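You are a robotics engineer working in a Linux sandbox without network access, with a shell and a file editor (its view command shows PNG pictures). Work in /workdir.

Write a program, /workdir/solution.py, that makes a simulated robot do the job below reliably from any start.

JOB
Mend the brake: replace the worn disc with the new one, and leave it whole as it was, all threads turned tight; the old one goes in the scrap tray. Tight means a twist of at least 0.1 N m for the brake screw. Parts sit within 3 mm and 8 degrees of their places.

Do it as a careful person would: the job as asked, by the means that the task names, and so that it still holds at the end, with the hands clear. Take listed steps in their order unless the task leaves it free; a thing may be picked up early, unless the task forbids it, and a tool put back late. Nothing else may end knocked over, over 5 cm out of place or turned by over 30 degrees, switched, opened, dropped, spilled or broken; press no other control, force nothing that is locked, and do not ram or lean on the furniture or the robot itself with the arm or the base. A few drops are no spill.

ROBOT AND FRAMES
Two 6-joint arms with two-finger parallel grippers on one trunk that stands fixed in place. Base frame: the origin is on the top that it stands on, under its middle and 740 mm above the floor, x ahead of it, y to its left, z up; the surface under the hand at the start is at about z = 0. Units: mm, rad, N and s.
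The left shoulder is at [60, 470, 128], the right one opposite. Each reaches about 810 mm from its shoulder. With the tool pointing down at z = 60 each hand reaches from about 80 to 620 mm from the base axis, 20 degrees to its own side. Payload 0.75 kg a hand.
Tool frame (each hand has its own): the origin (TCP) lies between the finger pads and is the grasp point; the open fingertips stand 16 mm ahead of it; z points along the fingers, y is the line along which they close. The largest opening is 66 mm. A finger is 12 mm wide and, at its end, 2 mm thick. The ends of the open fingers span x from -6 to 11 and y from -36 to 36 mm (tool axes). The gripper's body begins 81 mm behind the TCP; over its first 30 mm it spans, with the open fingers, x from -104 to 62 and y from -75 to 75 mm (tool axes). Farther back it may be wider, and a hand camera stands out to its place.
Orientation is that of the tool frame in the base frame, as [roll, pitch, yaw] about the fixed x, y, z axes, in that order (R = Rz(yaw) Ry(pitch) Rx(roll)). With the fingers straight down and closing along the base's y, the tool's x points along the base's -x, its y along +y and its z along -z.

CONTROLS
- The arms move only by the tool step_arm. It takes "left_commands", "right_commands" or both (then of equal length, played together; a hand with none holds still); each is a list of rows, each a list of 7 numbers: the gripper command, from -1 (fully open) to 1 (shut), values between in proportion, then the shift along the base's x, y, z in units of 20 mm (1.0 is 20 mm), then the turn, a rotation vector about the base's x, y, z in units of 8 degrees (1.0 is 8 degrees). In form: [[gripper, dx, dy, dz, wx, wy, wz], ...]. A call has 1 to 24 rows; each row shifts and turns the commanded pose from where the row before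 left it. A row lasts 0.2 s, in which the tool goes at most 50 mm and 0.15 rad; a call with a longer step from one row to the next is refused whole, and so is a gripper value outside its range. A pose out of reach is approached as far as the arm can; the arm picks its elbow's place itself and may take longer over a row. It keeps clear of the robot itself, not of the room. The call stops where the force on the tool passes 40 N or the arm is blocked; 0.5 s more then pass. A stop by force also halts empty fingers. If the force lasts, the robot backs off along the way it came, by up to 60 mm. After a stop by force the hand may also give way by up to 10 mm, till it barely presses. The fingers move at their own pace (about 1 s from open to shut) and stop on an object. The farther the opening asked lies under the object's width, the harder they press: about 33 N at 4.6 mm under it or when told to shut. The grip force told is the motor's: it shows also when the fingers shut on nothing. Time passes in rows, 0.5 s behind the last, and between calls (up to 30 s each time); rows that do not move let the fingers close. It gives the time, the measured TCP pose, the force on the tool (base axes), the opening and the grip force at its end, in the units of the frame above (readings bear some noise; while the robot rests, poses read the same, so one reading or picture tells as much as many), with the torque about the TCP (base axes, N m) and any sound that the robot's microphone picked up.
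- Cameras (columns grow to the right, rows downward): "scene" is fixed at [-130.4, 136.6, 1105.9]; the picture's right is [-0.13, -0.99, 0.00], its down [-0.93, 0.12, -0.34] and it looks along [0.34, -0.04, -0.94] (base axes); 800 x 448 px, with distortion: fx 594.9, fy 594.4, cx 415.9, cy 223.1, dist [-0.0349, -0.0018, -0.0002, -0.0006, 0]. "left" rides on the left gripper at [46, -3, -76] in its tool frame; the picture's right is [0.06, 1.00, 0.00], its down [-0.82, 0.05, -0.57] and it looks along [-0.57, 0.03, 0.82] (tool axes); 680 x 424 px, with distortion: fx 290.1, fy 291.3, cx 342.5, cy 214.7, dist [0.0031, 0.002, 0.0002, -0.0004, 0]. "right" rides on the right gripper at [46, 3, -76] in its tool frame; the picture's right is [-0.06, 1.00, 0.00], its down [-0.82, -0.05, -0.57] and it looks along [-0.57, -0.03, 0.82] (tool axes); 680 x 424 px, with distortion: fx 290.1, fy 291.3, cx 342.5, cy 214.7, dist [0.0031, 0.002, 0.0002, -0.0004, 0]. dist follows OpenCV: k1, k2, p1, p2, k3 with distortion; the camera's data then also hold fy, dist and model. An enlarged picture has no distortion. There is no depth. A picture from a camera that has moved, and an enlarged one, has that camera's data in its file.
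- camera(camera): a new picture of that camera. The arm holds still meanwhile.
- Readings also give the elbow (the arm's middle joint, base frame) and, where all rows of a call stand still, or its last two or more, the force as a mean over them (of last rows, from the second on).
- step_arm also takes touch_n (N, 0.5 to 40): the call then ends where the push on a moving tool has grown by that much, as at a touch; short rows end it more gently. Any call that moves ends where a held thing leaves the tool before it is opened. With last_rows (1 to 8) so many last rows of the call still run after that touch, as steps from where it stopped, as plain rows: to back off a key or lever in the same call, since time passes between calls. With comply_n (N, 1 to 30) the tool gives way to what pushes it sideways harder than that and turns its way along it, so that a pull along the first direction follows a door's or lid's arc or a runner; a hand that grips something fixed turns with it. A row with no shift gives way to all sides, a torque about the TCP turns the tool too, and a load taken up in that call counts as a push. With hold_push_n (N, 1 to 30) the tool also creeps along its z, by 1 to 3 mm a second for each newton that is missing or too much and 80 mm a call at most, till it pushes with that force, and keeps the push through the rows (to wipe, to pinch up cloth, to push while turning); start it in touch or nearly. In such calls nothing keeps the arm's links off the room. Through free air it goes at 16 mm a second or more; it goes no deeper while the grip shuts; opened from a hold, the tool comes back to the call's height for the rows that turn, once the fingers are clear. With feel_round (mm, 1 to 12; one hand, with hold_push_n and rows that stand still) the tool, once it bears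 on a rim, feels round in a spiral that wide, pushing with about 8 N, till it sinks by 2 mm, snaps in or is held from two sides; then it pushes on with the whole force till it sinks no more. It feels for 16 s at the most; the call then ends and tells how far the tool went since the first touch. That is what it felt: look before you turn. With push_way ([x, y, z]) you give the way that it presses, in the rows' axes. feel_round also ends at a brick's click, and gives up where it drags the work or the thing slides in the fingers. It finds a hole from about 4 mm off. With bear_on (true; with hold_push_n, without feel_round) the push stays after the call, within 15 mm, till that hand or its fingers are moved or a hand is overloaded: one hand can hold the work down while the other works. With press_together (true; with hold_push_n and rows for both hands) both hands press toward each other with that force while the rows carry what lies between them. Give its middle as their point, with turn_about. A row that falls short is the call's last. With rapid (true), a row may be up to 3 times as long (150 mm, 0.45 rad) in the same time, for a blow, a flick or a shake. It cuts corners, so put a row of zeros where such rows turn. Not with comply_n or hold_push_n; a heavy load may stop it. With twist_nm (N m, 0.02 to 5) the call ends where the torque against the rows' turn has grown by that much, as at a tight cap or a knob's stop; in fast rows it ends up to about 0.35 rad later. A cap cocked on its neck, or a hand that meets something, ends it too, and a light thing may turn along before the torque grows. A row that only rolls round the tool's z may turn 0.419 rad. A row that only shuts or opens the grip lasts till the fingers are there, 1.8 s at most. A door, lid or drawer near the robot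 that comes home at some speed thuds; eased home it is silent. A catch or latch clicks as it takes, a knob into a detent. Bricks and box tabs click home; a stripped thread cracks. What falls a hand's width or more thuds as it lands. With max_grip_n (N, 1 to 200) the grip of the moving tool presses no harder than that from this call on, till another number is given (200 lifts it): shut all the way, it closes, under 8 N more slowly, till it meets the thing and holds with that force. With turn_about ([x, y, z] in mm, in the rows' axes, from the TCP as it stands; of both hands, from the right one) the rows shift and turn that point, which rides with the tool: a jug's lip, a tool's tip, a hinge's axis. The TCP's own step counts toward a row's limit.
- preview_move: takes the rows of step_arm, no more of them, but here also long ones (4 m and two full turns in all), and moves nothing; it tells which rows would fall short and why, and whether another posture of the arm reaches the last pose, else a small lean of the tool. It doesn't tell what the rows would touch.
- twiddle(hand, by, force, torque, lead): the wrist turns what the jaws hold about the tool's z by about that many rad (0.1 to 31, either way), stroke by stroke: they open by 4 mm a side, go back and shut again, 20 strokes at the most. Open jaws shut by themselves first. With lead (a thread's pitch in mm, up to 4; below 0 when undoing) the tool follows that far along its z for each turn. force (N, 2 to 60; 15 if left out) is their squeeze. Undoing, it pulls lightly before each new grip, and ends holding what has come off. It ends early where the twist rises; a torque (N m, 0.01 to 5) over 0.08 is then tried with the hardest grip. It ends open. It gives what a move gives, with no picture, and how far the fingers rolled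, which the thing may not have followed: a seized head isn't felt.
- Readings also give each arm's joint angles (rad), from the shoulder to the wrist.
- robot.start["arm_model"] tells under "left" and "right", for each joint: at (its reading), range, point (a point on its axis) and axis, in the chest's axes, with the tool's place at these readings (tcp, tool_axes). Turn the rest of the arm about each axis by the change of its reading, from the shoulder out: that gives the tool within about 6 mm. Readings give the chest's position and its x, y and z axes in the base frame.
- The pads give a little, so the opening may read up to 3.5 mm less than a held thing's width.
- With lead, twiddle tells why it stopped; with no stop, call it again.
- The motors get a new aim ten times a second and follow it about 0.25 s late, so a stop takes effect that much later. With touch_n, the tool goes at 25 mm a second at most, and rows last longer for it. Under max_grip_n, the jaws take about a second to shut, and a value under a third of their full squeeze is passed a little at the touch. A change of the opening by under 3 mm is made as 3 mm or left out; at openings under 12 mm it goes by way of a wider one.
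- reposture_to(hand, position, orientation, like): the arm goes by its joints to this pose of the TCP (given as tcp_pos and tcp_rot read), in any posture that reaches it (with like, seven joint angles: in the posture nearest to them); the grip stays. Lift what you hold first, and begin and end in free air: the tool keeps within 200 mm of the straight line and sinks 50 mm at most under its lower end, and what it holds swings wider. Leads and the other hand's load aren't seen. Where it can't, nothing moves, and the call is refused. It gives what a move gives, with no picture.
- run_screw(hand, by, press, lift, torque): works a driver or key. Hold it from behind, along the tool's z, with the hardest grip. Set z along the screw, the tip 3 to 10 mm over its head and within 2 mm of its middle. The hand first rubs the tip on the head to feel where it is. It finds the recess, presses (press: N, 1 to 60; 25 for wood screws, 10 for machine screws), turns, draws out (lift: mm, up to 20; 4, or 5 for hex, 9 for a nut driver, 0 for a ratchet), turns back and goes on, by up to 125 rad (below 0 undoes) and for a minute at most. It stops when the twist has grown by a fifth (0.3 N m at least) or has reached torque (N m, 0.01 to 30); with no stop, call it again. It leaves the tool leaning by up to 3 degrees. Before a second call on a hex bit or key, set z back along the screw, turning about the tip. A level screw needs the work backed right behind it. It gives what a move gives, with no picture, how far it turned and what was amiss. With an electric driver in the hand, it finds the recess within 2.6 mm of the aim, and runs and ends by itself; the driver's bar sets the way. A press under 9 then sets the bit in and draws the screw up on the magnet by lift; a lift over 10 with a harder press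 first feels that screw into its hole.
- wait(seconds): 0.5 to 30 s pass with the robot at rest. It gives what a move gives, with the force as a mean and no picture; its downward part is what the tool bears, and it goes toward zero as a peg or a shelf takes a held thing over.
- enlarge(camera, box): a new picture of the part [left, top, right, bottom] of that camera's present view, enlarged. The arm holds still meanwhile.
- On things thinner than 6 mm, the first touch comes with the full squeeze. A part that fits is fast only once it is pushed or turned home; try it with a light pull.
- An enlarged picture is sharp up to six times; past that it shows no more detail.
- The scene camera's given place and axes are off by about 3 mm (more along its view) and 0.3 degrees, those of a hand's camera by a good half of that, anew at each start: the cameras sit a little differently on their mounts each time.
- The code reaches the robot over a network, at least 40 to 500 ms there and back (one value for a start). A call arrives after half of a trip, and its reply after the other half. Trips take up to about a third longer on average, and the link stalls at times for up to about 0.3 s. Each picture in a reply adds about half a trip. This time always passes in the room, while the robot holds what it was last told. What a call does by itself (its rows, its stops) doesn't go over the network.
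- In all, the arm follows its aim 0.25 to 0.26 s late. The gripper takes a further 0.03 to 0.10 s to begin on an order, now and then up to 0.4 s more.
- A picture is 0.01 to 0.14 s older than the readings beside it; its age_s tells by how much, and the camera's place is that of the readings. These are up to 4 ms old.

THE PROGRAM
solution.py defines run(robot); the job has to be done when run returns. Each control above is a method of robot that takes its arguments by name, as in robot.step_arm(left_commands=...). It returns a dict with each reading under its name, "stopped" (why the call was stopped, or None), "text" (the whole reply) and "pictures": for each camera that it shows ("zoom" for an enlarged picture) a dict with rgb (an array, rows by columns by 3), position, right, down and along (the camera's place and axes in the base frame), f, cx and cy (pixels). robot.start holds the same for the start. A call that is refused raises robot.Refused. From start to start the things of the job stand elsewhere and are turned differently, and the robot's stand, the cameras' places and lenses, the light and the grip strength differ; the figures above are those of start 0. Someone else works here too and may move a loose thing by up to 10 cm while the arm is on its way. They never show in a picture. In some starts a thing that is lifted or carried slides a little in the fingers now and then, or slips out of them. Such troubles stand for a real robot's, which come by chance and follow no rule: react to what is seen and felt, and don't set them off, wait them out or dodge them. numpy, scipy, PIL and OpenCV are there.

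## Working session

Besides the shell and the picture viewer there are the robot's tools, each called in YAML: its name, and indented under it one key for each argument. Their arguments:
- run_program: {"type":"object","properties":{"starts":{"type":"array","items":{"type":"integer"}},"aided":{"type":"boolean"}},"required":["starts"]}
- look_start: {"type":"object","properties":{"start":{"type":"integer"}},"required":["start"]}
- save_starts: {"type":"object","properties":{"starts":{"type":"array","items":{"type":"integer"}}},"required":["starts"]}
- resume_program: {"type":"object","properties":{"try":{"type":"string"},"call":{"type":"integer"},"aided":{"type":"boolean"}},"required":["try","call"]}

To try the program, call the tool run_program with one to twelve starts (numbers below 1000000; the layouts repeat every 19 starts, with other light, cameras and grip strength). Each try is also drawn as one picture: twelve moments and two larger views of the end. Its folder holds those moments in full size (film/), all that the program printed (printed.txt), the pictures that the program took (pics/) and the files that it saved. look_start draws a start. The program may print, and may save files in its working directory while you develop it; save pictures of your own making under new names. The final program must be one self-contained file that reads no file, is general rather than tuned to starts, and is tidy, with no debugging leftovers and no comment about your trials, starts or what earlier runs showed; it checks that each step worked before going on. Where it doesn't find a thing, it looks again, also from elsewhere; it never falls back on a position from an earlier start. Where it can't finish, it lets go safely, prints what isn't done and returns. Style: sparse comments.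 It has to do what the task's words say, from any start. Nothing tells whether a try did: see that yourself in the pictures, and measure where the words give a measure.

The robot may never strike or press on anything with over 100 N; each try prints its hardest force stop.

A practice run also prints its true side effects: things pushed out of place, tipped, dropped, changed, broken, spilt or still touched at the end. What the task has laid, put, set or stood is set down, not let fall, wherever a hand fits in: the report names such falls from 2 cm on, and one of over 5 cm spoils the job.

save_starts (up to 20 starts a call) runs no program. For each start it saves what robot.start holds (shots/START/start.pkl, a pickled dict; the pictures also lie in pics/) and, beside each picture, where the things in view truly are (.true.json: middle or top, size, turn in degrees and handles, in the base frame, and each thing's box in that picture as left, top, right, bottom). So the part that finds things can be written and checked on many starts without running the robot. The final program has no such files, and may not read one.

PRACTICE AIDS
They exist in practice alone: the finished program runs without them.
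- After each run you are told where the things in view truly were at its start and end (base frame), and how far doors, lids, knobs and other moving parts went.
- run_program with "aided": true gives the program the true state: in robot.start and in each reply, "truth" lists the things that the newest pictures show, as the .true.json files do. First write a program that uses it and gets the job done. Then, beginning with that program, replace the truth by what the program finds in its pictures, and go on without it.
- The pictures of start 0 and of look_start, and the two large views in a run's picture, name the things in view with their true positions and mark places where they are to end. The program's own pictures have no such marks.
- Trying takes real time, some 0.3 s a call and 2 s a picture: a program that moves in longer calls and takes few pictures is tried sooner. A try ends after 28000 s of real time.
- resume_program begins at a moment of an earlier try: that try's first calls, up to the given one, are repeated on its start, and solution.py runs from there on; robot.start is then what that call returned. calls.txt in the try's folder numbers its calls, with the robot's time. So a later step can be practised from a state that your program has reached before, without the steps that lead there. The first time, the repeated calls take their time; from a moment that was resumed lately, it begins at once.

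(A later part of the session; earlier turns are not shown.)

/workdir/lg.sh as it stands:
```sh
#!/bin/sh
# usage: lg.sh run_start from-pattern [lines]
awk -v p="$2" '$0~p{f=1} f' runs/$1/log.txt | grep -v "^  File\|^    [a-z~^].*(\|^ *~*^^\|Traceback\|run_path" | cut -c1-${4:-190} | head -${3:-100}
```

```bash
cd /workdir; ./lg.sh 065_start48 "saved step1" 400 230 | grep -v "^  fit motor\|    held\|   touch\|unsettled" | cut -c1-230 | awk '!/^  driver/ || NR<30' | head -120
```

```text
saved step1 at 20 t 30.4
pick right [ 15. -54.] 30.954915028125264 -1.6273726182303516
  driver 0.91 87 1 [-107.57    1.31  123.14    2.99    1.1    93.39] roll 7 w 66.0 40.7
  driver 0.92 110 1 [-108.96   -0.66   76.29    1.58   -0.47   46.45] roll 3 w 31.0 43.4
  gripping [-3.4  -0.16 -2.02] [ 0.39 -0.47 -0.03] [11.9 -6.4 18.2]
TROUBLE undoing the screws the driver slipped out of the hand 49.6
  fit driver 0.84 123 [ -45.47 -293.2    34.  ] [ 1.38 10.85 10.  ] [177.67 -21.     5.26]
pick right [ 15. -54.] 30.954915028125264 -1.6273726182303516
  driver 0.92 89 1 [-111.97   -0.02  122.     -1.03    0.34   93.67] roll 4 w 66.0 68.7
  driver 0.90 110 1 [-112.5    -0.13   71.96   -1.04   -0.09   45.75] roll -1 w 31.0 71.4
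  gripping [-0.88 -0.09 -1.47] [ 0.41 -0.02 -0.2 ] [ 7.  -1.6  3.5]
  driver 0.89 110 1 [-109.69    1.22   49.45    0.86    0.45   19.65] roll 3 w 23.2 77.5
  driver 0.91 108 1 [-108.61    1.6    53.56    1.01    0.5    20.53] roll 1 w 23.0 87.0
  driver 0.77 57 49 [-16.32  11.24 245.3  -14.33   8.62 130.84] roll 3 w 50.0 96.3
  driver 0.83 55 35 [-37.3    5.95 213.72 -12.32   3.39 102.01] roll -6 w 50.0 99.3
  driver 0.63 115 49 [  2.     3.51 161.18   3.59   0.67  46.73] roll -1 w 42.0 104.5
  driver 0.76 145 49 [  2.98 -10.26 129.18  13.29  -2.32  15.42] roll 32 w 41.6 112.8
  taking [0.15 0.38 0.31] [-0.63  0.56 -0.29] roll -5
  driver 0.78 262 49 [ 21.53   4.97 139.9   15.67   7.1   25.57] roll 57 w 41.0 122.6
  taking [ 2.2  -0.24  0.53] [-0.57  0.17  0.09] roll 29
  driver 0.82 70 5 [  4.64  -1.12 125.09   3.52   0.71  10.61] roll 3 w 26.9 131.8
  driver 0.95 229 15 [ 29.31  -2.26 125.19   6.36  -0.5   13.03] roll 4 w 26.8 145.5
  driver 0.93 136 1 [ 28.36  -2.25 124.98   6.61  -0.46  12.58] roll -1 w 26.8 148.0
  driver 0.85 87 5 [ 32.23  -1.96 129.72   4.99  -0.66  18.52] roll 3 w 26.6 153.8
  driver 0.91 58 1 [-106.39   -1.59  123.58    3.62    0.25   91.9 ] roll -5 w 48.4 159.2
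  driver 0.81 64 1 [-109.25    1.17   78.23    0.85    1.24   46.79] roll 4 w 38.4 162.0
  gripping [ 1.64 -1.08  1.55] [-0.15 -0.38 -0.52] [-0.4  0.3  3. ]
  driver 0.92 112 1 [-110.44   -0.07   44.56    0.48    0.01   16.15] roll 1 w 23.9 168.4
  driver 0.96 116 1 [-110.51    0.19   45.27    0.32    0.06   16.51] roll -1 w 23.5 182.4
  taking [ 0.53  0.03 -0.66] [ 0.02 -0.06  0.18] roll 18
hover tip [0.03 0.31 4.97] lean 1.6 232.2 screw 1 [0. 0. 0.] ([143.0, 82.0, 96.0], 68.0, 0)
TURNED -1 0.75 tip [-0.05 -4.67  0.18] F [-0.3  2.9 15.2] tw 0.08 roll -2.89 w 26.3 True None 239.1
hover tip [0.17 0.21 9.66] lean 1.2 246.1 screw 1 [0.   0.75 0.93] ([143.0, 82.0, 97.0], -26.0, 0)
TURNED -1 0.75 tip [ 0.08 -1.78  0.14] F [-1.2  6.8 14.6] tw 0.10 roll -2.89 w 26.2 True None 252.9
hover tip [-0.36  0.68  9.96] lean 1.3 257.6 screw 1 [0.   1.5  1.86] ([143.0, 82.0, 97.0], -110.0, 0)
TURNED -1 0.75 tip [-0.04 -0.18 -0.16] F [-0.2  0.6 19.2] tw 0.04 roll -2.90 w 26.2 True None 264.8
hover tip [ 0.48  0.06 10.33] lean 1.2 269.3 screw 1 [0.   2.25 2.79] ([143.0, 82.0, 98.0], 161.0, 0)
TURNED -1 0.75 tip [ 0.54  0.92 -0.21] F [ 1.  -0.1 20.7] tw 0.08 roll -2.89 w 26.0 True None 276.6
hover tip [-0.02 -0.4   8.46] lean 1.2 283.3 screw 1 [0.   3.   3.72] ([143.0, 82.0, 99.0], 70.0, 0)
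TURNED -1 0.75 tip [ 1.38 -0.12 -0.66] F [-0.1  0.5 20.1] tw 0.05 roll -2.90 w 25.9 True None 290.1
RISE 3.47 0.80 32 reckoned 3.75 ([143.0, 82.0, 100.0], -20.0, 0) 295.9
hover tip [-0.39  1.26  7.38] lean 0.8 309.3 screw 1 [2.27 3.47 4.  ] ([143.0, 82.0, 100.0], -20.0, 0)
TURNED -1 0.5 tip [-7.74  8.66 -6.16] F [-0.9  0.5 15.1] tw 0.15 roll -2.89 w 25.8 True None 318.8
hover tip [-0.11 -0.6   7.51] lean 1.0 325.5 screw 1 [2.27 3.97 4.  ] ([143.0, 82.0, 100.0], 74.0, 0)
TURNED -1 0.5 tip [ 0.11 -7.06 -2.19] F [-0.1  1.4 18. ] tw 0.08 roll -2.89 w 25.9 True None 335.1
hover tip [0.74 0.14 6.38] lean 0.9 343.8 screw 1 [2.27 4.   4.  ] ([143.0, 82.0, 100.0], -114.0, 0)
TURNED -1 0.5 tip [-0.22 -0.47 -1.96] F [-0.1  1.7 18.3] tw 0.12 roll -2.89 w 25.9 True None 353.2
hover tip [-1.33 -0.53  8.35] lean 8.4 373.5 screw -1 [0. 0. 0.] ([117.0, 19.0, 96.0], 68.0, 0)
TURNED -1 0.75 tip [-0.07  0.78 -0.42] F [ 3.  -1.  19.3] tw 0.10 roll -2.90 w 25.9 True None 380.6
hover tip [-0.46 -0.2   5.72] lean 8.5 386.8 screw -1 [0.   0.75 0.93] ([117.0, 19.0, 97.0], -27.0, 0)
TURNED -1 0.75 tip [-0.28  2.48 -1.14] F [ 2.7  1.5 18.3] tw 0.10 roll -2.89 w 25.9 True None 393.6
hover tip [ 0.47 -0.04  6.03] lean 8.5 400.0 screw -1 [0.   1.5  1.86] ([117.0, 19.0, 97.0], -118.0, 0)
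TURNED -1 0.75 tip [-0.44  1.86 -1.64] F [ 1.3  1.5 19.3] tw 0.06 roll -2.90 w 26.0 True None 406.8
hover tip [-0.18 -0.28  6.77] lean 8.8 413.8 screw -1 [0.   2.25 2.79] ([117.0, 19.0, 98.0], 154.0, 0)
TURNED -1 0.75 tip [-0.13 -0.15 -1.94] F [ 1.4  0.1 19.3] tw 0.05 roll -2.90 w 26.2 True None 420.7
hover tip [ 0.89 -0.1   8.49] lean 8.7 426.4 screw -1 [0.   3.   3.72] ([117.0, 19.0, 99.0], 64.0, 0)
TURNED -1 0.75 tip [-0.3   1.05 -1.73] F [ 3.1 -1.4 20.4] tw 0.08 roll -2.90 w 26.2 True None 433.9
RISE 3.25 0.77 23 reckoned 3.75 ([117.0, 19.0, 100.0], -28.0, 0) 440.5
hover tip [0.75 0.29 9.08] lean 8.1 455.3 screw -1 [2.05 3.25 4.  ] ([117.0, 19.0, 100.0], -28.0, 0)
TURNED -1 0.5 tip [ -0.52 -10.98  -2.35] F [ 2.  -4.5 15.5] tw 0.09 roll -2.90 w 26.2 True None 464.9
hover tip [0.64 0.03 6.18] lean 7.2 473.1 screw -1 [2.05 3.75 4.  ] ([117.0, 19.0, 99.0], -81.0, 0)
TURNED -1 0.5 tip [ -8.24  15.61 -14.28] F [ 0.2 -4.8 11.3] tw 0.16 roll -2.90 w 26.2 None None 482.6
  gripping [ 0.66  0.82 -0.65] [ 0.25 -0.8  -0.46] [-2.7 -3.5 -3.2]
  taking [-0.47  0.52  0.34] [ 0.4  -0.1  -0.05] roll 19
hover tip [ 0.07 -0.8   7.99] lean 8.5 582.6 screw -1 [2.05 3.75 4.  ] ([117.0, 19.0, 100.0], -74.0, 0)
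TURNED -1 0.5 tip [-0.09 -2.57 -1.26] F [ 1.4  4.7 17.2] tw 0.09 roll -2.89 w 25.9 True None 592.0
hover tip [-0.35 -0.02  8.44] lean 9.0 600.3 screw -1 [2.05 4.   4.  ] ([117.0, 19.0, 100.0], 64.0, 0)
TURNED -1 0.5 tip [-0.56 -4.27 -1.56] F [ 0.1  7.3 14.9] tw 0.09 roll -2.89 w 25.9 True None 609.9
saved step2 at 393 t 611.1
plan new disc 0.73 right lean 24 cam [-0.76  0.51  0.41] [  61.39 -208.33    8.59]
  gripping [-0.09 -0.41  1.22] [-0.19 -0.39 -0.48] [-0.6 -1.2  0.7]
  laid [-0.3  -1.45 -0.89] [-0.43 -0.41 -0.04] [ 5.5 -3.3 16.9]
saved step3 at 424 t 668.5
plan cover 0.51 left lean 20 cam [-0.35 -0.87  0.34] [132.62  48.9   88.  ]
plan cover 0.51 left lean 20 cam [-0.35 -0.87  0.34] [198. 376.   8.]
plan cover 0.51 left lean 20 cam [-0.35 -0.87  0.34] [198. 376.   8.]
take cover [ 0.68 -0.4   1.63] [-0.47 -0.28  0.69] [0.5 1.3 1.1] 698.4
   gripped 49.7 [ 0.25 -0.49  2.02] [-0.53 -0.14  0.59] [-0.73  2.46  2.99]
   lifted [-0.45 -0.28 -4.31] [-0.53  0.03 -0.04] [  2.3  -8.3 -11.4]
TROUBLE taking the cover off the cover does not come off 702.5
pick right [ 15. -52.] 31.05994623196639 -0.2503766250961412
  gripping [-6.39 -2.55 -3.29] [-0.55  0.38  0.81] [19.2 -3.9 20.2]
TROUBLE undoing the screws the driver was missed 728.6
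    D = self.grip_driver(arm, D, H, opening)
  fit driver 0.81 121 [ -38.97 -290.58   24.33] [7.61 8.27 0.33] [-165.21    3.43   -4.26]
pick right [ 15. -54.] 30.954915028125264 -1.6273726182303516
  gripping [-2.36 -2.74 -2.84] [ 0.48 -0.88  0.27] [14.6 -5.7 19.2]
TROUBLE undoing the screws the driver was missed 756.2
    D = self.grip_driver(arm, D, H, opening)
  fit driver 0.79 137 [ -55.83 -288.89   35.07] [-2.12  0.34 11.07] [-4.56  4.12 17.64]
TROUBLE undoing the screws the driver is out of reach 765.0
```

```bash
cd /workdir; grep -a -B3 "   lifted" runs/065_start*/log.txt | grep -a "take \|lifted" | sed 's/runs.065_start//; s/.log.txt//' | cut -c1-150 | paste - - | awk '{$1=$1};1' | cut -c1-200; ./lg.sh 065_start56 "saved step1" 500 200 | grep -v "^  fit motor\|    held\|   touch\|unsettled\|^  driver" | cut -c1-200 | head -150
```

```text
38-take new disc [-1.34 -0.22 1.15] [-0.94 0.1 -0.13] [0.1 4.3 6.8] 453.2 38: lifted [ 0.26 -2.45 -10.29] [-0.2 -0. 0.28] [ 0.1 0.2 -4.6]
38-take cover [0.17 0.4 0.38] [-0.72 0.12 -0.06] [-0.6 0.5 2.4] 577.1 38: lifted [ 0.11 0.06 -6.38] [-0.35 -0.06 0.09] [-1.2 2.6 -7.5]
38-take worn disc [-1.29 -0.53 -0.05] [ 0.47 0.47 -0.07] [-0.7 -0.6 2.6] 646.0 38: lifted [ 1.38 1.86 -9.3 ] [ 0.35 -0.12 -0.06] [-0.7 0.4 -4.2]
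38-take new disc [-0.09 -1.28 0.26] [-1.05 -0.05 0.25] [-0.4 1.5 2.5] 690.4 38: lifted [ 0.52 -3.11 -12.07] [-0.49 0. 0.21] [ 0.1 0.3 -4.4]
38-take cover [-0.38 0.46 -2.33] [ 0.13 -0.39 -0.41] [ 0.5 -1.6 2.8] 755.2 38: lifted [ 1.11 -4.67 -7.2 ] [-0.85 -0.31 -0.28] [ 0.6 -2.6 -8.8]
41-take cover [ 0.48 -0.16 0.27] [-1.02 0.2 -0.21] [0.4 1.9 1.1] 416.6 41: lifted [-0.26 -0.92 -6.36] [-0.59 -0.05 0.41] [ 3.3 -5.1 -9.9]
41-take worn disc [-0.37 -0.32 1.24] [-0.98 -0.37 0.02] [0.1 3.5 3.5] 485.3 41: lifted [ 0.48 -2.04 -8. ] [-0.8 -0.21 0. ] [-0.6 -0.3 -4.3]
41-take new disc [-0.99 0.64 1.93] [-0.12 0.2 -0.03] [-2.2 9.1 2.5] 538.3 41: lifted [ 1.2 -3.33 -0.99] [-0.94 -0.25 -0.01] [ 0.8 -3. -4.3]
41-take cover [-0.39 -0.58 -0.65] [-0.8 -0.22 -0.26] [-0.9 0.8 2.1] 606.3 41: lifted [ 2.67 -2.57 -7.95] [-0.6 -0.68 -0. ] [-1.1 -1.4 -9.4]
42-take new disc [ 0.25 -0.37 0.06] [-0.16 -0.48 0.39] [-1.2 2. 7.1] 518.1 42: lifted [ 0.31 -1.04 -10.8 ] [-0.04 -0.09 -0.09] [-1.8 0. -5.3]
42-take cover [-0. -0.78 3. ] [-1. 0.35 0.32] [-0.8 3.5 1.2] 682.9 42: lifted [ 0.22 -0.65 -2.74] [-0.67 -0. -0.31] [ 1.2 -7.3 -11. ]
42-take worn disc [-0.39 0.31 1.5 ] [ 0.77 0.24 -0.16] [-1.5 -6.4 2. ] 755.3 42: lifted [ 0.78 2.11 -8.91] [ 0.56 0.12 -0.28] [ 0.6 0.6 -3. ]
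42-take new disc [ 1.14 -0.34 0.31] [-0.15 -0.39 0.41] [-1.1 1.2 2.8] 809.3 42: lifted [ 2.53 -3.17 -10.36] [-0.43 -0.17 0.46] [ 0. 0.4 -6.7]
42-take cover [-0.33 1.59 -0.49] [-0.16 -0.2 -0.36] [-1.3 2.4 3.6] 886.0 42: lifted [ 0.65 -4.84 -6.49] [-0.87 -0.43 -0.52] [-0.1 -0.4 -8.1]
42-take housing [-0.04 -1.93 2.64] [-0.69 -0.61 0.93] [-0.6 2. 1.9] 1007.0 42: lifted [-0.66 -0.93 -3.81] [-0.86 0.09 -0.1 ] [ 0.4 -9.1 -11.3]
42-take housing [-0.46 -0.53 1.29] [-0.56 -0.45 0.7 ] [-2. 3.4 1.3] 1042.4 42: lifted [-0.51 -0.56 -3.83] [-0.61 -0.04 0.15] [ 1.4 -6.2 -8.7]
43-take new disc [-0.41 0.38 0.75] [-0.49 -0.16 0.62] [-0.3 1.4 1.5] 418.5 43: lifted [ -0.74 -0.87 -12.01] [-0.01 0.2 -0.01] [-0.2 0.6 -5.2]
43-take cover [-0.82 -0.62 -0.88] [-0.24 0.63 -0.34] [0.2 0.2 2.9] 525.9 43: lifted [ 0.19 0.44 -8.8 ] [ 0.42 -0.18 -0.04] [-0.8 -3.6 -5.9]
43-take worn disc [ 0.2 -0.62 0.64] [ 0.63 -0.66 -0.21] [-0.2 -2.4 3.3] 584.8 43: lifted [ 0.6 1.91 -8.57] [ 0.53 -0.12 -0.06] [ 0.5 -0.3 -4.6]
45-take cover [0.34 0.16 2.09] [-0.55 -0.22 -0.03] [-0.6 -1.1 2.1] 469.1 45: lifted [ 0.06 -0.27 -3.86] [-0.4 -0.03 0.01] [ 0.5 -3.3 -9.2]
45-take worn disc [ 0.24 0.78 -0.99] [ 0.05 -0.09 0.22] [0. 1.1 1. ] 526.1 45: lifted [ 0.12 -0.07 -4.09] [ 0.01 -0.01 0.18] [ 1.7 3.7 -6.1]
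46-take new disc [-0.14 -0.07 1.04] [-0.45 -0.03 0.22] [-0.5 2.6 2.1] 412.8 46: lifted [ 0.42 -1.37 -11.74] [ 0.06 -0.02 0.18] [ 0.3 0.4 -5.5]
46-take cover [-0.15 -0.17 2.38] [-0.69 -0.1 -0.13] [0. 0.4 2.2] 530.0 46: lifted [-0.15 0.03 -3.37] [-0.54 -0.05 -0.41] [-0.4 -2.4 -8.9]
46-take worn disc [-0.38 0.16 1.06] [ 0.35 -0.51 -0.2 ] [-0.4 -0.5 3.7] 578.2 46: lifted [ 0.21 -0.01 -6.36] [ 0.39 -0.36 -0.05] [ 0.3 4.3 -6. ]
46-take new disc [-1.37 -0.14 1.39] [-0.79 0.49 0.31] [-0.4 1.7 4.5] 666.3 46: lifted [ 1.38 -1.73 -10.51] [-0.12 -0.08 0.25] [ 0.3 -0.2 -4.7]
46-take cover [ 0.09 -0.07 1.26] [-0.5 -0.58 0.29] [-0.2 2.7 1.1] 730.5 46: lifted [ 0.02 -1.81 -8.2 ] [-0.58 -0.03 0.19] [ 0.7 -0.4 -8.6]
48-take cover [ 0.68 -0.4 1.63] [-0.47 -0.28 0.69] [0.5 1.3 1.1] 698.4 48: lifted [-0.45 -0.28 -4.31] [-0.53 0.03 -0.04] [ 2.3 -8.3 -11.4]
52-take cover [ 0.78 -0.62 0.53] [ 0.55 -0.4 -0.16] [-1.3 -2.4 0.9] 486.3 52: lifted [ 0.1 0.28 -3.04] [ 0.54 -0.1 -0.11] [ 1.2 5.9 -9.6]
52-take worn disc [0.53 0.09 0.76] [-0.5 -0.43 -0.23] [-0.8 0.1 3.9] 543.0 52: lifted [ 0.87 -2.98 -7.74] [-0.6 -0.12 0.17] [ 0. 0.6 -4.2]
52-take new disc [ 0.15 -0.48 -0.25] [ 0.06 -0.31 0.57] [-0.6 0.2 1.9] 600.3 52: lifted [ 0.48 3.16 -11.14] [0.28 0.07 0.21] [-0.3 -0.6 -4.3]
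52-take cover [ 0.26 -0.88 0.46] [ 0.23 -0.25 -0.43] [-0.8 -1.3 2.1] 669.9 52: lifted [ 1.85 3.33 -8.7 ] [ 0.4 -0.09 -0.21] [-0.8 -0.8 -9.3]
52-take housing [ 0.37 -1.41 2.58] [-0.29 0.05 0.34] [1. 1.1 0.6] 764.6 52: lifted [-0.39 -0.74 -3.07] [-0.48 -0.07 -0.08] [ 2.5 -7.7 -9.3]
52-take housing [-0.94 -1.24 1.14] [-0.81 0.6 0.03] [-0.1 1.4 1.2] 828.5 52: lifted [-0.15 -1.54 -4.73] [-0.51 -0.02 0.07] [ 1.3 -6.2 -8.3]
55-take new disc [ 0.1 -0.72 0.08] [-0.69 0. 0.1 ] [-0.1 3.2 5.6] 340.4 55: lifted [ 0.42 -3.12 -8.11] [-0.96 -0.07 -0.12] [-0.2 0.6 -6.1]
55-take cover [1.13 0.58 0.75] [ 0.47 -1.02 -0.17] [-0.1 -0.6 2.1] 453.0 55: lifted [-0.41 0.01 -4.68] [ 0.31 -0.03 -0.29] [ 2.7 7.3 -10.9]
55-take worn disc [-0.77 -0.32 2.13] [ 0.56 -0.2 0.14] [0.5 1.4 2.1] 492.2 55: lifted [ 0.31 1.59 -7.68] [ 0.61 -0.18 0.09] [ 0.9 1.4 -3.3]
55-take new disc [-0.88 0.17 0.02] [-0.26 -0.45 0.45] [-1.4 3.2 5.4] 541.4 55: lifted [ 0.39 -0.7 -11.96] [ 0.17 -0.12 0.38] [ 0. -1.2 -5.1]
55-take cover [-0.28 -0.44 0.05] [ 0.54 -0.29 -0.06] [ 0.2 -2.4 3.2] 602.0 55: lifted [ 1.3 5.32 -8.15] [ 0.88 -0.16 0.11] [-0.9 0. -8.6]
56-take new disc [-0.8 -1.27 0.95] [-0.7 -0.41 -0.1 ] [-1.3 2.5 2.3] 445.3 56: lifted [ 1.1 -3.18 -6.58] [-0.82 -0.28 -0.18] [-0.2 -0.2 -5. ]
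56-take cover [-0.44 -0.6 2.58] [-1.1 -0.08 0.52] [-1.9 3.8 0.6] 573.5 56: lifted [ 0.11 -0.33 -3.98] [-0.89 -0.06 0.12] [ 0.6 -6.4 -11.1]
56-take cover [-1.5 -0.15 1.29] [-0.77 -0.17 0.11] [-0.4 0.3 2.3] 882.9 56: lifted [ 0.64 -0.34 -2.65] [-0.84 0.02 -0.18] [ 0.3 -8.8 -11.7]
saved step1 at 20 t 32.5
pick left [0. 0.] 35.0 10.0
  gripping [-0.62 -0.43  0.26] [-1.26 -0.3   0.23] [-1.8  0.5  2.6]
  taking [ 0.3  -0.47 -0.81] [-0.41 -0.23 -0.39] roll -18
hover tip [-1.02  0.88  8.53] lean 17.1 114.1 screw 1 [0. 0. 0.] ([113.0, 63.0, 96.0], -92.0, 0)
TURNED -1 0.75 tip [2.01 7.19 1.64] F [ 1.7 -3.5 15. ] tw 0.09 roll -2.89 w 22.4 True None 121.9
hover tip [ 0.64 -0.45  8.15] lean 16.8 131.2 screw 1 [0.   0.75 0.93] ([113.0, 63.0, 97.0], 160.0, 0)
TURNED -1 0.75 tip [2.66 5.35 0.58] F [ 3.9  2.5 19.9] tw 0.06 roll -2.88 w 22.4 True None 138.8
hover tip [ 0.85 -0.3   6.95] lean 16.4 149.0 screw 1 [0.   1.5  1.86] ([113.0, 63.0, 97.0], 70.0, 0)
TURNED -1 0.75 tip [3.67 8.13 0.18] F [ 3.5  3.5 20.5] tw 0.10 roll -2.88 w 22.4 True None 156.7
hover tip [ 0.18 -0.    7.  ] lean 16.2 166.0 screw 1 [0.   2.25 2.79] ([113.0, 63.0, 98.0], -21.0, 0)
TURNED -1 0.75 tip [3.05 7.91 0.07] F [-0.2 -6.8 12.5] tw 0.08 roll -2.87 w 22.4 True None 173.7
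hover tip [ 0.39 -0.4   7.37] lean 16.0 183.1 screw 1 [0.   3.   3.72] ([113.0, 63.0, 99.0], -111.0, 0)
TURNED -1 0.75 tip [ 4.26 10.96 -0.17] F [ 0.4 -6.4 13.6] tw 0.07 roll -2.87 w 22.1 True None 190.8
RISE 3.45 0.90 26 reckoned 3.75 ([113.0, 63.0, 100.0], 158.0, 0) 200.0
hover tip [-0.16  0.06  7.3 ] lean 17.5 211.0 screw 1 [2.25 3.45 4.  ] ([113.0, 63.0, 100.0], 158.0, 0)
TURNED -1 0.5 tip [-8.19  9.12 -8.49] F [ 1.5  3.9 15.4] tw 0.09 roll -2.88 w 22.1 None None 220.6
hover tip [ 0.07 -0.96  8.23] lean 16.7 236.7 screw 1 [2.25 3.45 4.  ] ([113.0, 63.0, 99.0], 96.0, 0)
TURNED -1 0.5 tip [-2.68 -3.15 -1.88] F [ 3.6  0.8 18.7] tw 0.05 roll -2.87 w 22.4 True None 246.9
hover tip [-0.13  0.04  8.23] lean 16.7 252.6 screw 1 [2.25 3.95 4.  ] ([112.0, 63.0, 100.0], -16.0, 0)
TURNED -1 0.5 tip [ 1.5   2.58 -2.95] F [ 4.7  3.7 20.8] tw 0.02 roll -2.88 w 22.4 True None 262.8
hover tip [ 0.02 -0.56  6.3 ] lean 17.0 266.1 screw 1 [2.25 4.   4.  ] ([112.0, 63.0, 100.0], 162.0, 0)
TURNED -1 0.5 tip [ 0.26  1.57 -2.54] F [ 3.5  0.3 19.8] tw 0.10 roll -2.88 w 22.4 True None 276.5
hover tip [ 0.45 -0.6   6.41] lean 13.1 293.6 screw -1 [0. 0. 0.] ([111.0, -5.0, 96.0], -91.0, 0)
TURNED -1 0.75 tip [-1.59 -0.28 -4.17] F [ 3.9  2.  17.6] tw 0.06 roll -2.88 w 22.4 True None 300.5
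hover tip [ 0.8  -0.23  8.89] lean 13.2 305.3 screw -1 [0.   0.75 0.93] ([111.0, -5.0, 97.0], 157.0, 0)
TURNED -1 0.75 tip [-0.91 -0.4  -4.24] F [ 2.1 -1.5 14.3] tw 0.08 roll -2.88 w 22.4 True None 312.6
hover tip [0.45 0.52 8.4 ] lean 13.4 318.7 screw -1 [0.   1.5  1.86] ([111.0, -5.0, 97.0], 66.0, 0)
TURNED -1 0.75 tip [-0.45  0.43 -4.4 ] F [ 2.7 -0.8 16.4] tw 0.05 roll -2.88 w 22.4 True None 325.6
hover tip [-0.1  -0.46  7.91] lean 13.6 332.6 screw -1 [0.   2.25 2.79] ([111.0, -5.0, 98.0], -24.0, 0)
TURNED -1 0.75 tip [-0.54  0.33 -4.25] F [ 0.9 -4.6 12.9] tw 0.06 roll -2.88 w 22.4 True None 339.4
hover tip [ 0.61 -0.03  8.14] lean 13.4 345.5 screw -1 [0.   3.   3.72] ([111.0, -5.0, 99.0], -113.0, 0)
TURNED -1 0.75 tip [-0.97 -0.35 -4.16] F [ 4.2  3.2 17.8] tw 0.10 roll -2.89 w 22.4 True None 352.6
RISE 3.53 0.85 29 reckoned 3.75 ([111.0, -5.0, 100.0], 156.0, 0) 359.3
hover tip [-0.35  0.61  8.58] lean 14.6 370.7 screw -1 [2.33 3.53 4.  ] ([111.0, -5.0, 100.0], 156.0, 0)
TURNED -1 0.5 tip [-3.24 -0.72 -2.61] F [ 2.9 -0.4 21.3] tw 0.06 roll -2.88 w 22.4 True None 380.1
hover tip [-0.44  0.06  8.57] lean 14.4 385.9 screw -1 [2.33 4.   4.  ] ([111.0, -5.0, 100.0], -133.0, 0)
TURNED -1 0.5 tip [ 0.62  2.23 -2.92] F [ 2.4 -2.4 16.2] tw 0.08 roll -2.88 w 22.4 True None 395.2
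hover tip [-0.41  0.12  4.94] lean 14.5 400.8 screw -1 [2.33 4.   4.  ] ([111.0, -5.0, 100.0], 67.0, 0)
TURNED -1 0.5 tip [-0.03  4.01 -0.08] F [ 2.4  0.5 18.9] tw 0.05 roll -2.88 w 22.4 True None 410.1
saved step2 at 240 t 411.2
plan new disc 1.59 left lean 4 cam [ 1.   -0.08  0.06] [262.83   8.25   4.  ]
plan new disc 1.59 left lean 4 cam [ 1.   -0.08  0.06] [262.83   8.25   4.  ]
plan new disc 0.80 left lean 4 cam [ 1.   -0.08  0.06] [148. 188.   8.]
plan new disc 0.80 left lean 4 cam [ 1.   -0.08  0.06] [148. 188.   8.]
  fit new disc 0.97 123 [265.41   8.8    3.01] [ 2.59  0.55 -0.99] [-1.09 -0.82  0.52]
  fit new disc 1.00 218 [265.25   9.14   2.91] [-0.16  0.34 -0.1 ] [ 0.36 -0.3  -0.18]
take new disc [-0.8  -1.27  0.95] [-0.7  -0.41 -0.1 ] [-1.3  2.5  2.3] 445.3
   gripped 44.6 [-0.82 -0.36  0.84] [-0.63 -0.3  -0.1 ] [-0.31  0.95  2.85]
   lifted [ 1.1  -3.18 -6.58] [-0.82 -0.28 -0.18] [-0.2 -0.2 -5. ]
  fit new disc 1.00 221 [264.48  11.95  38.35] [-0.02  0.33 -0.14] [-0.16  0.01  0.09]
       lower [  0.29  -2.43 -32.78] [-0.1  2.1  0.2]
       lower [  0.39  -2.47 -31.43] [-1.9  3.8  8.9]
       lower [  0.32  -2.4  -31.01] [-2.   6.2 13.7]
       lower [  0.33  -2.28 -30.89] [-1.1  7.3 15. ]
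       lower [  0.39  -2.6  -30.67] [-2.3  8.  16.1]
       lower [  0.39  -2.54 -30.66] [-2.1  6.8 18. ]
   down [ 0.39 -2.54 -5.66] [-2.1  6.8 18. ]
  fit new disc 1.00 176 [147.44 190.51  14.66] [-0.21  0.1   1.  ] [-0.89 -2.34 -0.07]
  gripping [ 0.37 -0.51 -0.64] [ 0.32 -0.29  0.56] [-2.6  2.2  0. ]
  laid [-1.04  1.58  0.86] [ 0.17 -0.04 -0.15] [ 0.8 -1.3  2. ]
saved step3 at 312 t 546.0
plan cover 2.31 left lean 32 cam [-0.42 -0.74  0.53] [109.74  21.64  88.  ]
plan cover 2.31 left lean 32 cam [-0.42 -0.74  0.53] [132. 278.   8.]
plan cover 2.31 left lean 32 cam [-0.42 -0.74  0.53] [132. 278.   8.]
take cover [-0.44 -0.6   2.58] [-1.1  -0.08  0.52] [-1.9  3.8  0.6] 573.5
   gripped 49.8 [-0.18 -0.29  2.45] [-1.04 -0.22  0.58] [-0.55  1.72  1.74]
   lifted [ 0.11 -0.33 -3.98] [-0.89 -0.06  0.12] [  0.6  -6.4 -11.1]
TROUBLE taking the cover off the cover does not come off 577.7
pick left [0. 0.] 35.0 10.0
  gripping [0.22 0.31 0.25] [-1.17 -0.57 -0.27] [-0.5  0.1  2.1]
  taking [-0.06  0.07  0.27] [-0.63  0.18  0.21] roll -11
RISE 3.51 0.87 26 reckoned 4.00 ([113.0, 63.0, 100.0], -27.0, 0) 656.4
hover tip [0.39 0.34 8.06] lean 17.0 670.0 screw 1 [2.31 3.51 4.  ] ([113.0, 63.0, 100.0], -27.0, 0)
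TURNED -1 0.5 tip [2.99 5.29 1.22] F [ 0.  -8.2 12.8] tw 0.07 roll -2.88 w 22.4 True None 679.8
hover tip [ 0.42 -0.28  6.06] lean 17.1 686.0 screw 1 [2.31 4.   4.  ] ([113.0, 63.0, 100.0], 162.0, 0)
TURNED -1 0.5 tip [ 0.02 -0.99  0.66] F [ 4.3  0.3 20.3] tw 0.03 roll -2.88 w 22.4 True None 695.9
hover tip [0.79 0.12 9.49] lean 17.2 700.6 screw 1 [2.31 4.   4.  ] ([113.0, 63.0, 100.0], -17.0, 0)
TURNED -1 0.5 tip [ 0.13 -0.39  0.06] F [ 3.3 -4.1 19.7] tw 0.05 roll -2.88 w 22.1 True None 710.4
TROUBLE undoing the screws the motor has moved 716.1
RISE 3.15 0.76 34 reckoned 4.00 ([111.0, -5.0, 100.0], 94.0, 0) 745.8
hover tip [-0.06 -0.68  7.59] lean 13.9 757.4 screw -1 [1.95 3.15 4.  ] ([111.0, -5.0, 100.0], 94.0, 0)
TURNED -1 0.5 tip [ 0.1  -0.98 -0.8 ] F [ 4.5  2.  20.3] tw 0.03 roll -2.88 w 22.1 True None 766.7
hover tip [-0.39  0.29  7.42] lean 13.9 770.1 screw -1 [1.95 3.65 4.  ] ([110.0, -5.0, 100.0], -153.0, 0)
TURNED -1 0.5 tip [ 0.07  0.61 -2.15] F [ 1.8 -5.6 16. ] tw 0.09 roll -2.88 w 22.1 True None 780.0
hover tip [-0.1   0.79  6.49] lean 14.0 783.3 screw -1 [1.95 4.   4.  ] ([111.0, -5.0, 100.0], 65.0, 0)
TURNED -1 0.5 tip [ 0.26  0.75 -2.44] F [ 2.8 -3.8 16.5] tw 0.08 roll -2.88 w 22.1 True None 793.2
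saved step2 at 460 t 794.3
plan new disc 0.00 left lean 0 cam [-0.58  0.81 -0.01] [147.44 190.51  14.66]
  gripping [ 1.14 -0.5  -1.78] [ 0.88 -0.26  0.88] [ 1.4 -3.8 -0.5]
  laid [-0.36  1.2   1.62] [ 0.27 -0.04  0.22] [ 2.3 -0.6  2. ]
saved step3 at 497 t 852.7
plan cover 2.31 left lean 32 cam [-0.41 -0.74  0.53] [109.63  21.91  88.  ]
plan cover 2.31 left lean 32 cam [-0.41 -0.74  0.53] [126. 290.   8.]
plan cover 2.31 left lean 32 cam [-0.41 -0.74  0.53] [126. 290.   8.]
take cover [-1.5  -0.15  1.29] [-0.77 -0.17  0.11] [-0.4  0.3  2.3] 882.9
   gripped 49.8 [-0.78 -0.24  1.69] [-0.87 -0.34 -0.12] [-0.63  2.36  3.5 ]
   lifted [ 0.64 -0.34 -2.65] [-0.84  0.02 -0.18] [  0.3  -8.8 -11.7]
TROUBLE taking the cover off the cover does not come off 887.1
pick left [0. 0.] 35.0 10.0
  gripping [-0.09  0.94 -1.03] [-0.6  -0.22  0.04] [-0.9 -0.5  1.9]
  taking [ 0.36  0.48 -0.46] [-0.15  0.28  0.27] roll -13
RISE 4.08 0.83 25 reckoned 4.00 ([112.0, 63.0, 100.0], 160.0, 0) 961.8
hover tip [0.7  0.77 5.1 ] lean 16.4 976.2 screw 1 [2.88 4.   4.  ] ([113.0, 63.0, 100.0], 157.0, 0)
hover tip [ 1.1   5.71 12.91] lean 18.5 985.5 screw 1 [2.88 4.   4.  ] ([113.0, 63.0, 100.0], 158.0, 0)
hover tip [0.44 1.73 7.75] lean 18.1 994.9 screw 1 [2.88 4.   4.  ] ([113.0, 63.0, 100.0], 158.0, 0)
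hover tip [1.96 3.22 6.12] lean 17.0 1004.0 screw 1 [2.88 4.   4.  ] ([113.0, 63.0, 100.0], 167.0, 0)
hover tip [0.44 0.38 8.02] lean 18.4 1011.3 screw 1 [2.88 4.   4.  ] ([113.0, 63.0, 100.0], 162.0, 0)
TROUBLE undoing the screws the bit does not stay on a screw 1014.8
TROUBLE undoing the screws the motor has moved 1028.5
RISE 3.06 0.65 26 reckoned 4.00 ([113.0, 63.0, 100.0], 162.0, 0) 1055.4
hover tip [ 2.15  6.2  14.47] lean 17.9 1070.3 screw 1 [1.86 3.06 4.  ] ([113.0, 63.0, 100.0], 162.0, 0)
hover tip [0.79 3.07 7.21] lean 17.9 1079.7 screw 1 [1.86 3.06 4.  ] ([113.0, 63.0, 100.0], 162.0, 0)
hover tip [0.11 0.17 7.94] lean 17.8 1088.2 screw 1 [1.86 3.06 4.  ] ([112.0, 63.0, 100.0], 171.0, 0)
TURNED -1 0.5 tip [ 8.57 17.08 -0.38] F [ 3.5 -0.8 17.5] tw 0.07 roll -2.87 w 22.4 True None 1098.0
hover tip [ 0.01  0.23 11.22] lean 16.9 1113.4 screw 1 [1.86 3.56 4.  ] ([112.0, 63.0, 100.0], 81.0, 0)
hover tip [0.39 1.98 6.63] lean 16.9 1122.5 screw 1 [1.86 3.56 4.  ] ([112.0, 63.0, 100.0], 87.0, 0)
hover tip [ 1.29  4.57 12.98] lean 17.2 1132.8 screw 1 [1.86 3.56 4.  ] ([112.0, 63.0, 100.0], 73.0, 0)
hover tip [-0.09  1.06  7.2 ] lean 17.2 1141.3 screw 1 [1.86 3.56 4.  ] ([112.0, 63.0, 100.0], 69.0, 0)
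TURNED -1 0.5 tip [-10.66   3.43 -23.32] F [-2.  -0.9 -0.9] tw 0.04 roll -2.88 w 22.4 None None 1151.2
hover tip [2.36 3.6  7.93] lean 17.3 1160.8 screw 1 [1.86 3.56 4.  ] ([113.0, 63.0, 100.0], -9.0, 0)
TROUBLE undoing the screws the bit does not stay on a screw 1163.2
```

```bash
cd /workdir; awk '/RISE 4.08/{f=1} f' runs/065_start56/log.txt | head -60 | cut -c1-200; awk '$2>975 && $2<996' runs/065_start56/moves.txt | cut -c1-260; grep -a "!!" runs/065_start56/printed.txt | cut -c1-250 | tail -20
```

```text
RISE 4.08 0.83 25 reckoned 4.00 ([112.0, 63.0, 100.0], 160.0, 0) 961.8
  driver 0.91 176 3 [  6.5    0.38 135.25   3.58  -0.27  20.79] roll -2 w 22.8 968.8
    held [  6.18   0.35 132.99   4.24  -0.2   18.51] roll -9
  fit motor 0.87 578 [112.54  25.65  94.77] [2.91 3.74 4.77] [ 0.13 -0.59 -0.2 ]
  driver 0.92 85 1 [  4.74   0.3  132.02   4.58  -0.18  17.52] roll -2 w 22.8 970.9
    held [  5.09   0.31 132.02   4.57  -0.18  17.52] roll -7
  fit motor 0.86 686 [109.91  21.78  89.98] [ 0.28 -0.14 -0.02] [-0.12 -0.02 -0.03]
hover tip [0.7  0.77 5.1 ] lean 16.4 976.2 screw 1 [2.88 4.   4.  ] ([113.0, 63.0, 100.0], 157.0, 0)
   touch [2.26 5.88 4.14] [ 2.6  1.5 10.7]
  driver 0.95 87 1 [  8.94  -0.09 133.22   4.77  -0.23  18.79] roll -0 w 23.1 979.5
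    held [  8.99  -0.12 133.22   4.77  -0.23  18.79] roll -7
  fit motor 0.74 587 [109.62  24.79  90.41] [-0.01  2.87  0.41] [-0.04 -0.02  0.22]
  fit motor 0.84 667 [109.72  24.16  93.76] [0.09 2.25 3.76] [0.05 0.6  0.18]
       unsettled [-1.1  -5.71 -4.91] [-1.2  -0.28 -0.1 ]
hover tip [ 1.1   5.71 12.91] lean 18.5 985.5 screw 1 [2.88 4.   4.  ] ([113.0, 63.0, 100.0], 158.0, 0)
   touch [ 1.44  8.32 -8.3 ] [ -2.4 -11.4  -4.1]
  driver 0.95 128 1 [  9.43  -0.18 132.41   4.9   -0.22  18.  ] roll 1 w 23.1 988.7
    held [  9.44  -0.18 132.41   4.9   -0.22  18.  ] roll -8
  fit motor 0.70 438 [110.05  18.1   89.72] [ 0.42 -3.82 -0.28] [ 0.14 -0.06 -0.14]
  fit motor 0.85 532 [109.92  18.79  86.06] [ 0.29 -3.12 -3.94] [-0.13  0.17 -0.08]
       unsettled [-0.44 -1.73  0.25] [-0.27 -0.51 -0.18]
hover tip [0.44 1.73 7.75] lean 18.1 994.9 screw 1 [2.88 4.   4.  ] ([113.0, 63.0, 100.0], 158.0, 0)
   touch [ 1.58  5.43 -4.02] [ 1.2 -2.1  2.5]
  driver 0.96 113 1 [  8.57   0.05 129.67   5.69  -0.3   15.2 ] roll -0 w 22.8 998.1
    held [  8.39   0.   131.01   5.26  -0.22  16.55] roll -8
  fit motor 0.83 591 [109.43  20.68  89.78] [-0.2  -1.23 -0.22] [ 0.03 -0.07 -0.15]
       unsettled [-1.96 -3.22  1.88] [ 0.18 -0.08 -0.04]
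hover tip [1.96 3.22 6.12] lean 17.0 1004.0 screw 1 [2.88 4.   4.  ] ([113.0, 63.0, 100.0], 167.0, 0)
   touch [4.16 9.83 5.39] [ -0.9 -10.3   7.3]
  driver 0.84 95 1 [ 14.93   0.08 130.74   6.15  -0.08  16.58] roll 2 w 22.8 1007.3
    held [ 15.39   0.08 130.97   6.09  -0.08  16.84] roll -10
  fit motor 0.90 696 [109.3   25.91  89.93] [-0.33  3.99 -0.07] [-0.09 -0.11 -0.1 ]
hover tip [0.44 0.38 8.02] lean 18.4 1011.3 screw 1 [2.88 4.   4.  ] ([113.0, 63.0, 100.0], 162.0, 0)
   touch [ 0.99  4.5  -2.72] [-0.7 -4.9  4.1]
TROUBLE undoing the screws the bit does not stay on a screw 1014.8
Traceback (most recent call last):
  File "solution.py", line 1844, in work
    step()
    ~~~~^^
  File "solution.py", line 1778, in loosen
    self.undo(screw)
    ~~~~~~~~~^^^^^^^
  File "solution.py", line 1459, in undo
    strokes -= bool(self.whirl(screw, 0.35, 0.5, IN, OUT))
                    ~~~~~~~~~~^^^^^^^^^^^^^^^^^^^^^^^^^^^
  File "solution.py", line 1429, in whirl
    return self.stroke(screw, start, ways[-1], gain, lambda arm: all(arm.wind(way * ROLL, 0.29, twist_nm=GUARD) for way in ways))
           ~~~~~~~~~~~^^^^^^^^^^^^^^^^^^^^^^^^^^^^^^^^^^^^^^^^^^^^^^^^^^^^^^^^^^^^^^^^^^^^^^^^^^^^^^^^^^^^^^^^^^^^^^^^^^^^^^^^^^^
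  File "solution.py", line 1424, in stroke
    raise Failed("the bit does not stay on a screw")
<run_path>.Failed: the bit does not stay on a screw
  fit motor 0.82 523 [109.63  21.97  90.36] [ 0.25 -2.13  0.36] [ -0.72   0.7  177.33]
  fit motor 0.77 670 [102.91   6.68  75.13] [ -6.71 -15.23 -14.87] [-0.03  0.05  0.35]
TROUBLE undoing the screws the motor has moved 1028.5
Traceback (most recent call last):
  File "solution.py", line 1844, in work
    step()
    ~~~~^^
  File "solution.py", line 1778, in loosen
    self.undo(screw)
r 975.3 c-q [  0.97 -55.7   44.54  -4.75 -29.29 -20.13] q [1313.3  667.5  536.9  251.5 1847.9  363.2] bias [  0.5  -37.37  17.64   2.72 -18.91 -13.9 ] F [1.  5.1 0.5] tip [142.01  45.74 229.02] w 22.8
r 976.2 c-q [  0.87 -38.64  38.01  -2.63 -29.07 -17.24] q [1313.1  685.3  527.6  249.2 1854.9  355.5] bias [  0.64 -37.37  17.66   0.92 -21.91 -15.77] F [ -3.  -12.3  -6.5] tip [143.05  46.82 222.27] w 23.1
r 977.5 c-q [  8.65 -31.2   67.44  -4.55 -37.81 -15.96] q [1310.4  713.5  481.5  254.5 1868.3  358. ] bias [  0.71 -37.39  17.66   1.16 -24.06 -13.51] F [ 2.6  1.5 10.7] tip [144.91  51.36 221.18] w 23.1
r 978.6 c-q [  2.93 -79.16  72.92   0.58 -41.77 -22.46] q [1310.9  697.   472.3  249.7 1872.7  314.2] bias [  0.71 -37.4   17.64   1.04 -24.23 -13.51] F [ 2.5 13.2  4.2] tip [145.25  49.67 232.19] w 23.1
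r 979.5 c-q [  2.77 -69.77  66.05   0.15 -36.95 -10.87] q [1311.   687.6  479.2  250.1 1867.8  360.9] bias [  0.71 -37.4   17.63   1.06 -24.3  -13.5 ] F [ 3.1 11.8  3.3] tip [144.83  49.1  235.2 ] w 23.1
r 981.1 c-q [  0.71 -72.54  60.86  -0.21 -37.23 -18.35] q [1311.   616.4  627.1  243.3 1756.1  354.2] bias [  0.71 -37.38  17.52   1.3  -24.5  -13.38] F [ 3.1 14.1  4.5] tip [144.56  43.61 225.06] w 23.1
r 981.9 c-q [  1.24 -57.87  39.54   6.18 -27.22  -8.24] q [1310.5  612.9  626.   248.8 1755.4  360.1] bias [  0.71 -37.38  17.51   2.67 -28.02 -12.85] F [-1.9 -5.  -5.2] tip [143.7   43.78 227.6 ] w 23.1
r 982.8 c-q [  0.26 -57.45  41.57   3.17 -27.67 -13.91] q [1311.1  611.8  625.2  248.1 1755.3  360.5] bias [  0.87 -37.38  17.51   2.45 -27.81 -13.55] F [-0.8 -2.7 -3.4] tip [143.53  43.82 228.38] w 23.1
r 983.7 c-q [  1.37 -57.73  42.16   0.63 -27.64 -13.48] q [1310.4  612.   624.6  250.2 1755.1  360.3] bias [  0.69 -37.38  17.51   2.69 -27.78 -13.65] F [-1.1 -4.6 -4.7] tip [143.5   43.96 228.61] w 23.1
r 984.6 c-q [  1.12 -57.26  46.42   2.09 -30.4  -19.76] q [1310.2  611.7  620.6  250.2 1757.8  355.5] bias [  0.89 -37.38  17.51   2.08 -27.75 -13.6 ] F [-2.2 -5.2 -4.8] tip [143.62  43.88 229.95] w 23.1
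r 985.5 c-q [  0.72 -55.77  45.72   1.11 -27.31  -8.31] q [1310.4  612.2  617.8  251.1 1757.1  357.8] bias [  0.96 -37.39  17.51   2.09 -28.08 -13.68] F [1.3 3.9 1.5] tip [143.45  44.5  230.69] w 23.1
r 986.8 c-q [  6.27 -39.1   38.09  -0.74 -28.74 -14.86] q [1310.1  663.   601.   253.1 1758.9  359. ] bias [  0.8  -37.4   17.55   1.67 -25.94 -13.69] F [ -2.4 -11.4  -4.1] tip [145.08  50.89 209.62] w 23.1
r 987.8 c-q [  1.44 -58.62  26.25  -0.26 -20.96 -15.26] q [1309.8  618.4  609.   253.  1751.8  313.7] bias [  0.8  -37.41  17.5    1.61 -26.3  -13.68] F [ 1.6  3.8 -1.7] tip [144.17  47.33 230.6 ] w 23.1
r 988.7 c-q [  0.96 -55.06  24.65   1.07 -22.23  -3.51] q [1310.3  614.8  610.6  251.7 1753.1  353.5] bias [  0.8  -37.4   17.5    1.6  -26.3  -13.68] F [ 1.2  5.4 -1.1] tip [143.97  46.49 231.81] w 23.1
r 990.3 c-q [  0.57 -59.31  37.3   -0.89 -22.43 -12.75] q [1310.5  613.2  644.2  245.2 1749.2  352.6] bias [  0.8  -37.38  17.53   1.55 -26.09 -13.67] F [ 3.5 13.8  4.6] tip [144.13  45.52 225.61] w 23.1
r 991.2 c-q [  0.56 -55.56  29.85   5.39 -18.12  -4.43] q [1310.7  607.1  656.1  242.1 1742.4  354.4] bias [  0.73 -37.38  17.53   2.27 -24.93 -13.4 ] F [ 2.3 11.   1.6] tip [144.42  44.71 225.01] w 23.1
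r 992.1 c-q [  1.44 -50.53  17.57   5.74  -9.27 -12.16] q [1309.9  596.9  677.7  247.  1728.7  354.7] bias [  0.68 -37.38  17.52   3.29 -22.9  -11.91] F [ 3.3 13.7  4.3] tip [143.46  43.93 224.13] w 23.1
r 993.0 c-q [  1.11 -62.97  39.06   1.97 -28.3  -19.8 ] q [1309.7  598.9  672.5  247.6 1737.7  349.7] bias [  0.91 -37.37  15.05   2.56 -19.26 -11.99] F [-0.1  1.  -3.2] tip [143.21  42.94 224.48] w 23.1
r 994.0 c-q [  0.74 -53.74  26.08   3.12 -19.15 -12.22] q [1309.9  596.8  675.6  246.8 1734.9  349. ] bias [  0.97 -37.37  17.53   2.37 -21.97 -12.9 ] F [ 0.7  1.9 -3.4] tip [143.22  42.91 224.62] w 23.1
r 994.9 c-q [  0.9  -56.68  32.08   2.53 -22.6  -13.07] q [1309.9  597.4  673.5  246.9 1736.4  349.4] bias [  0.9  -37.37  17.53   2.59 -21.13 -12.69] F [1.8 5.8 0.3] tip [143.23  42.94 224.95] w 23.1
```

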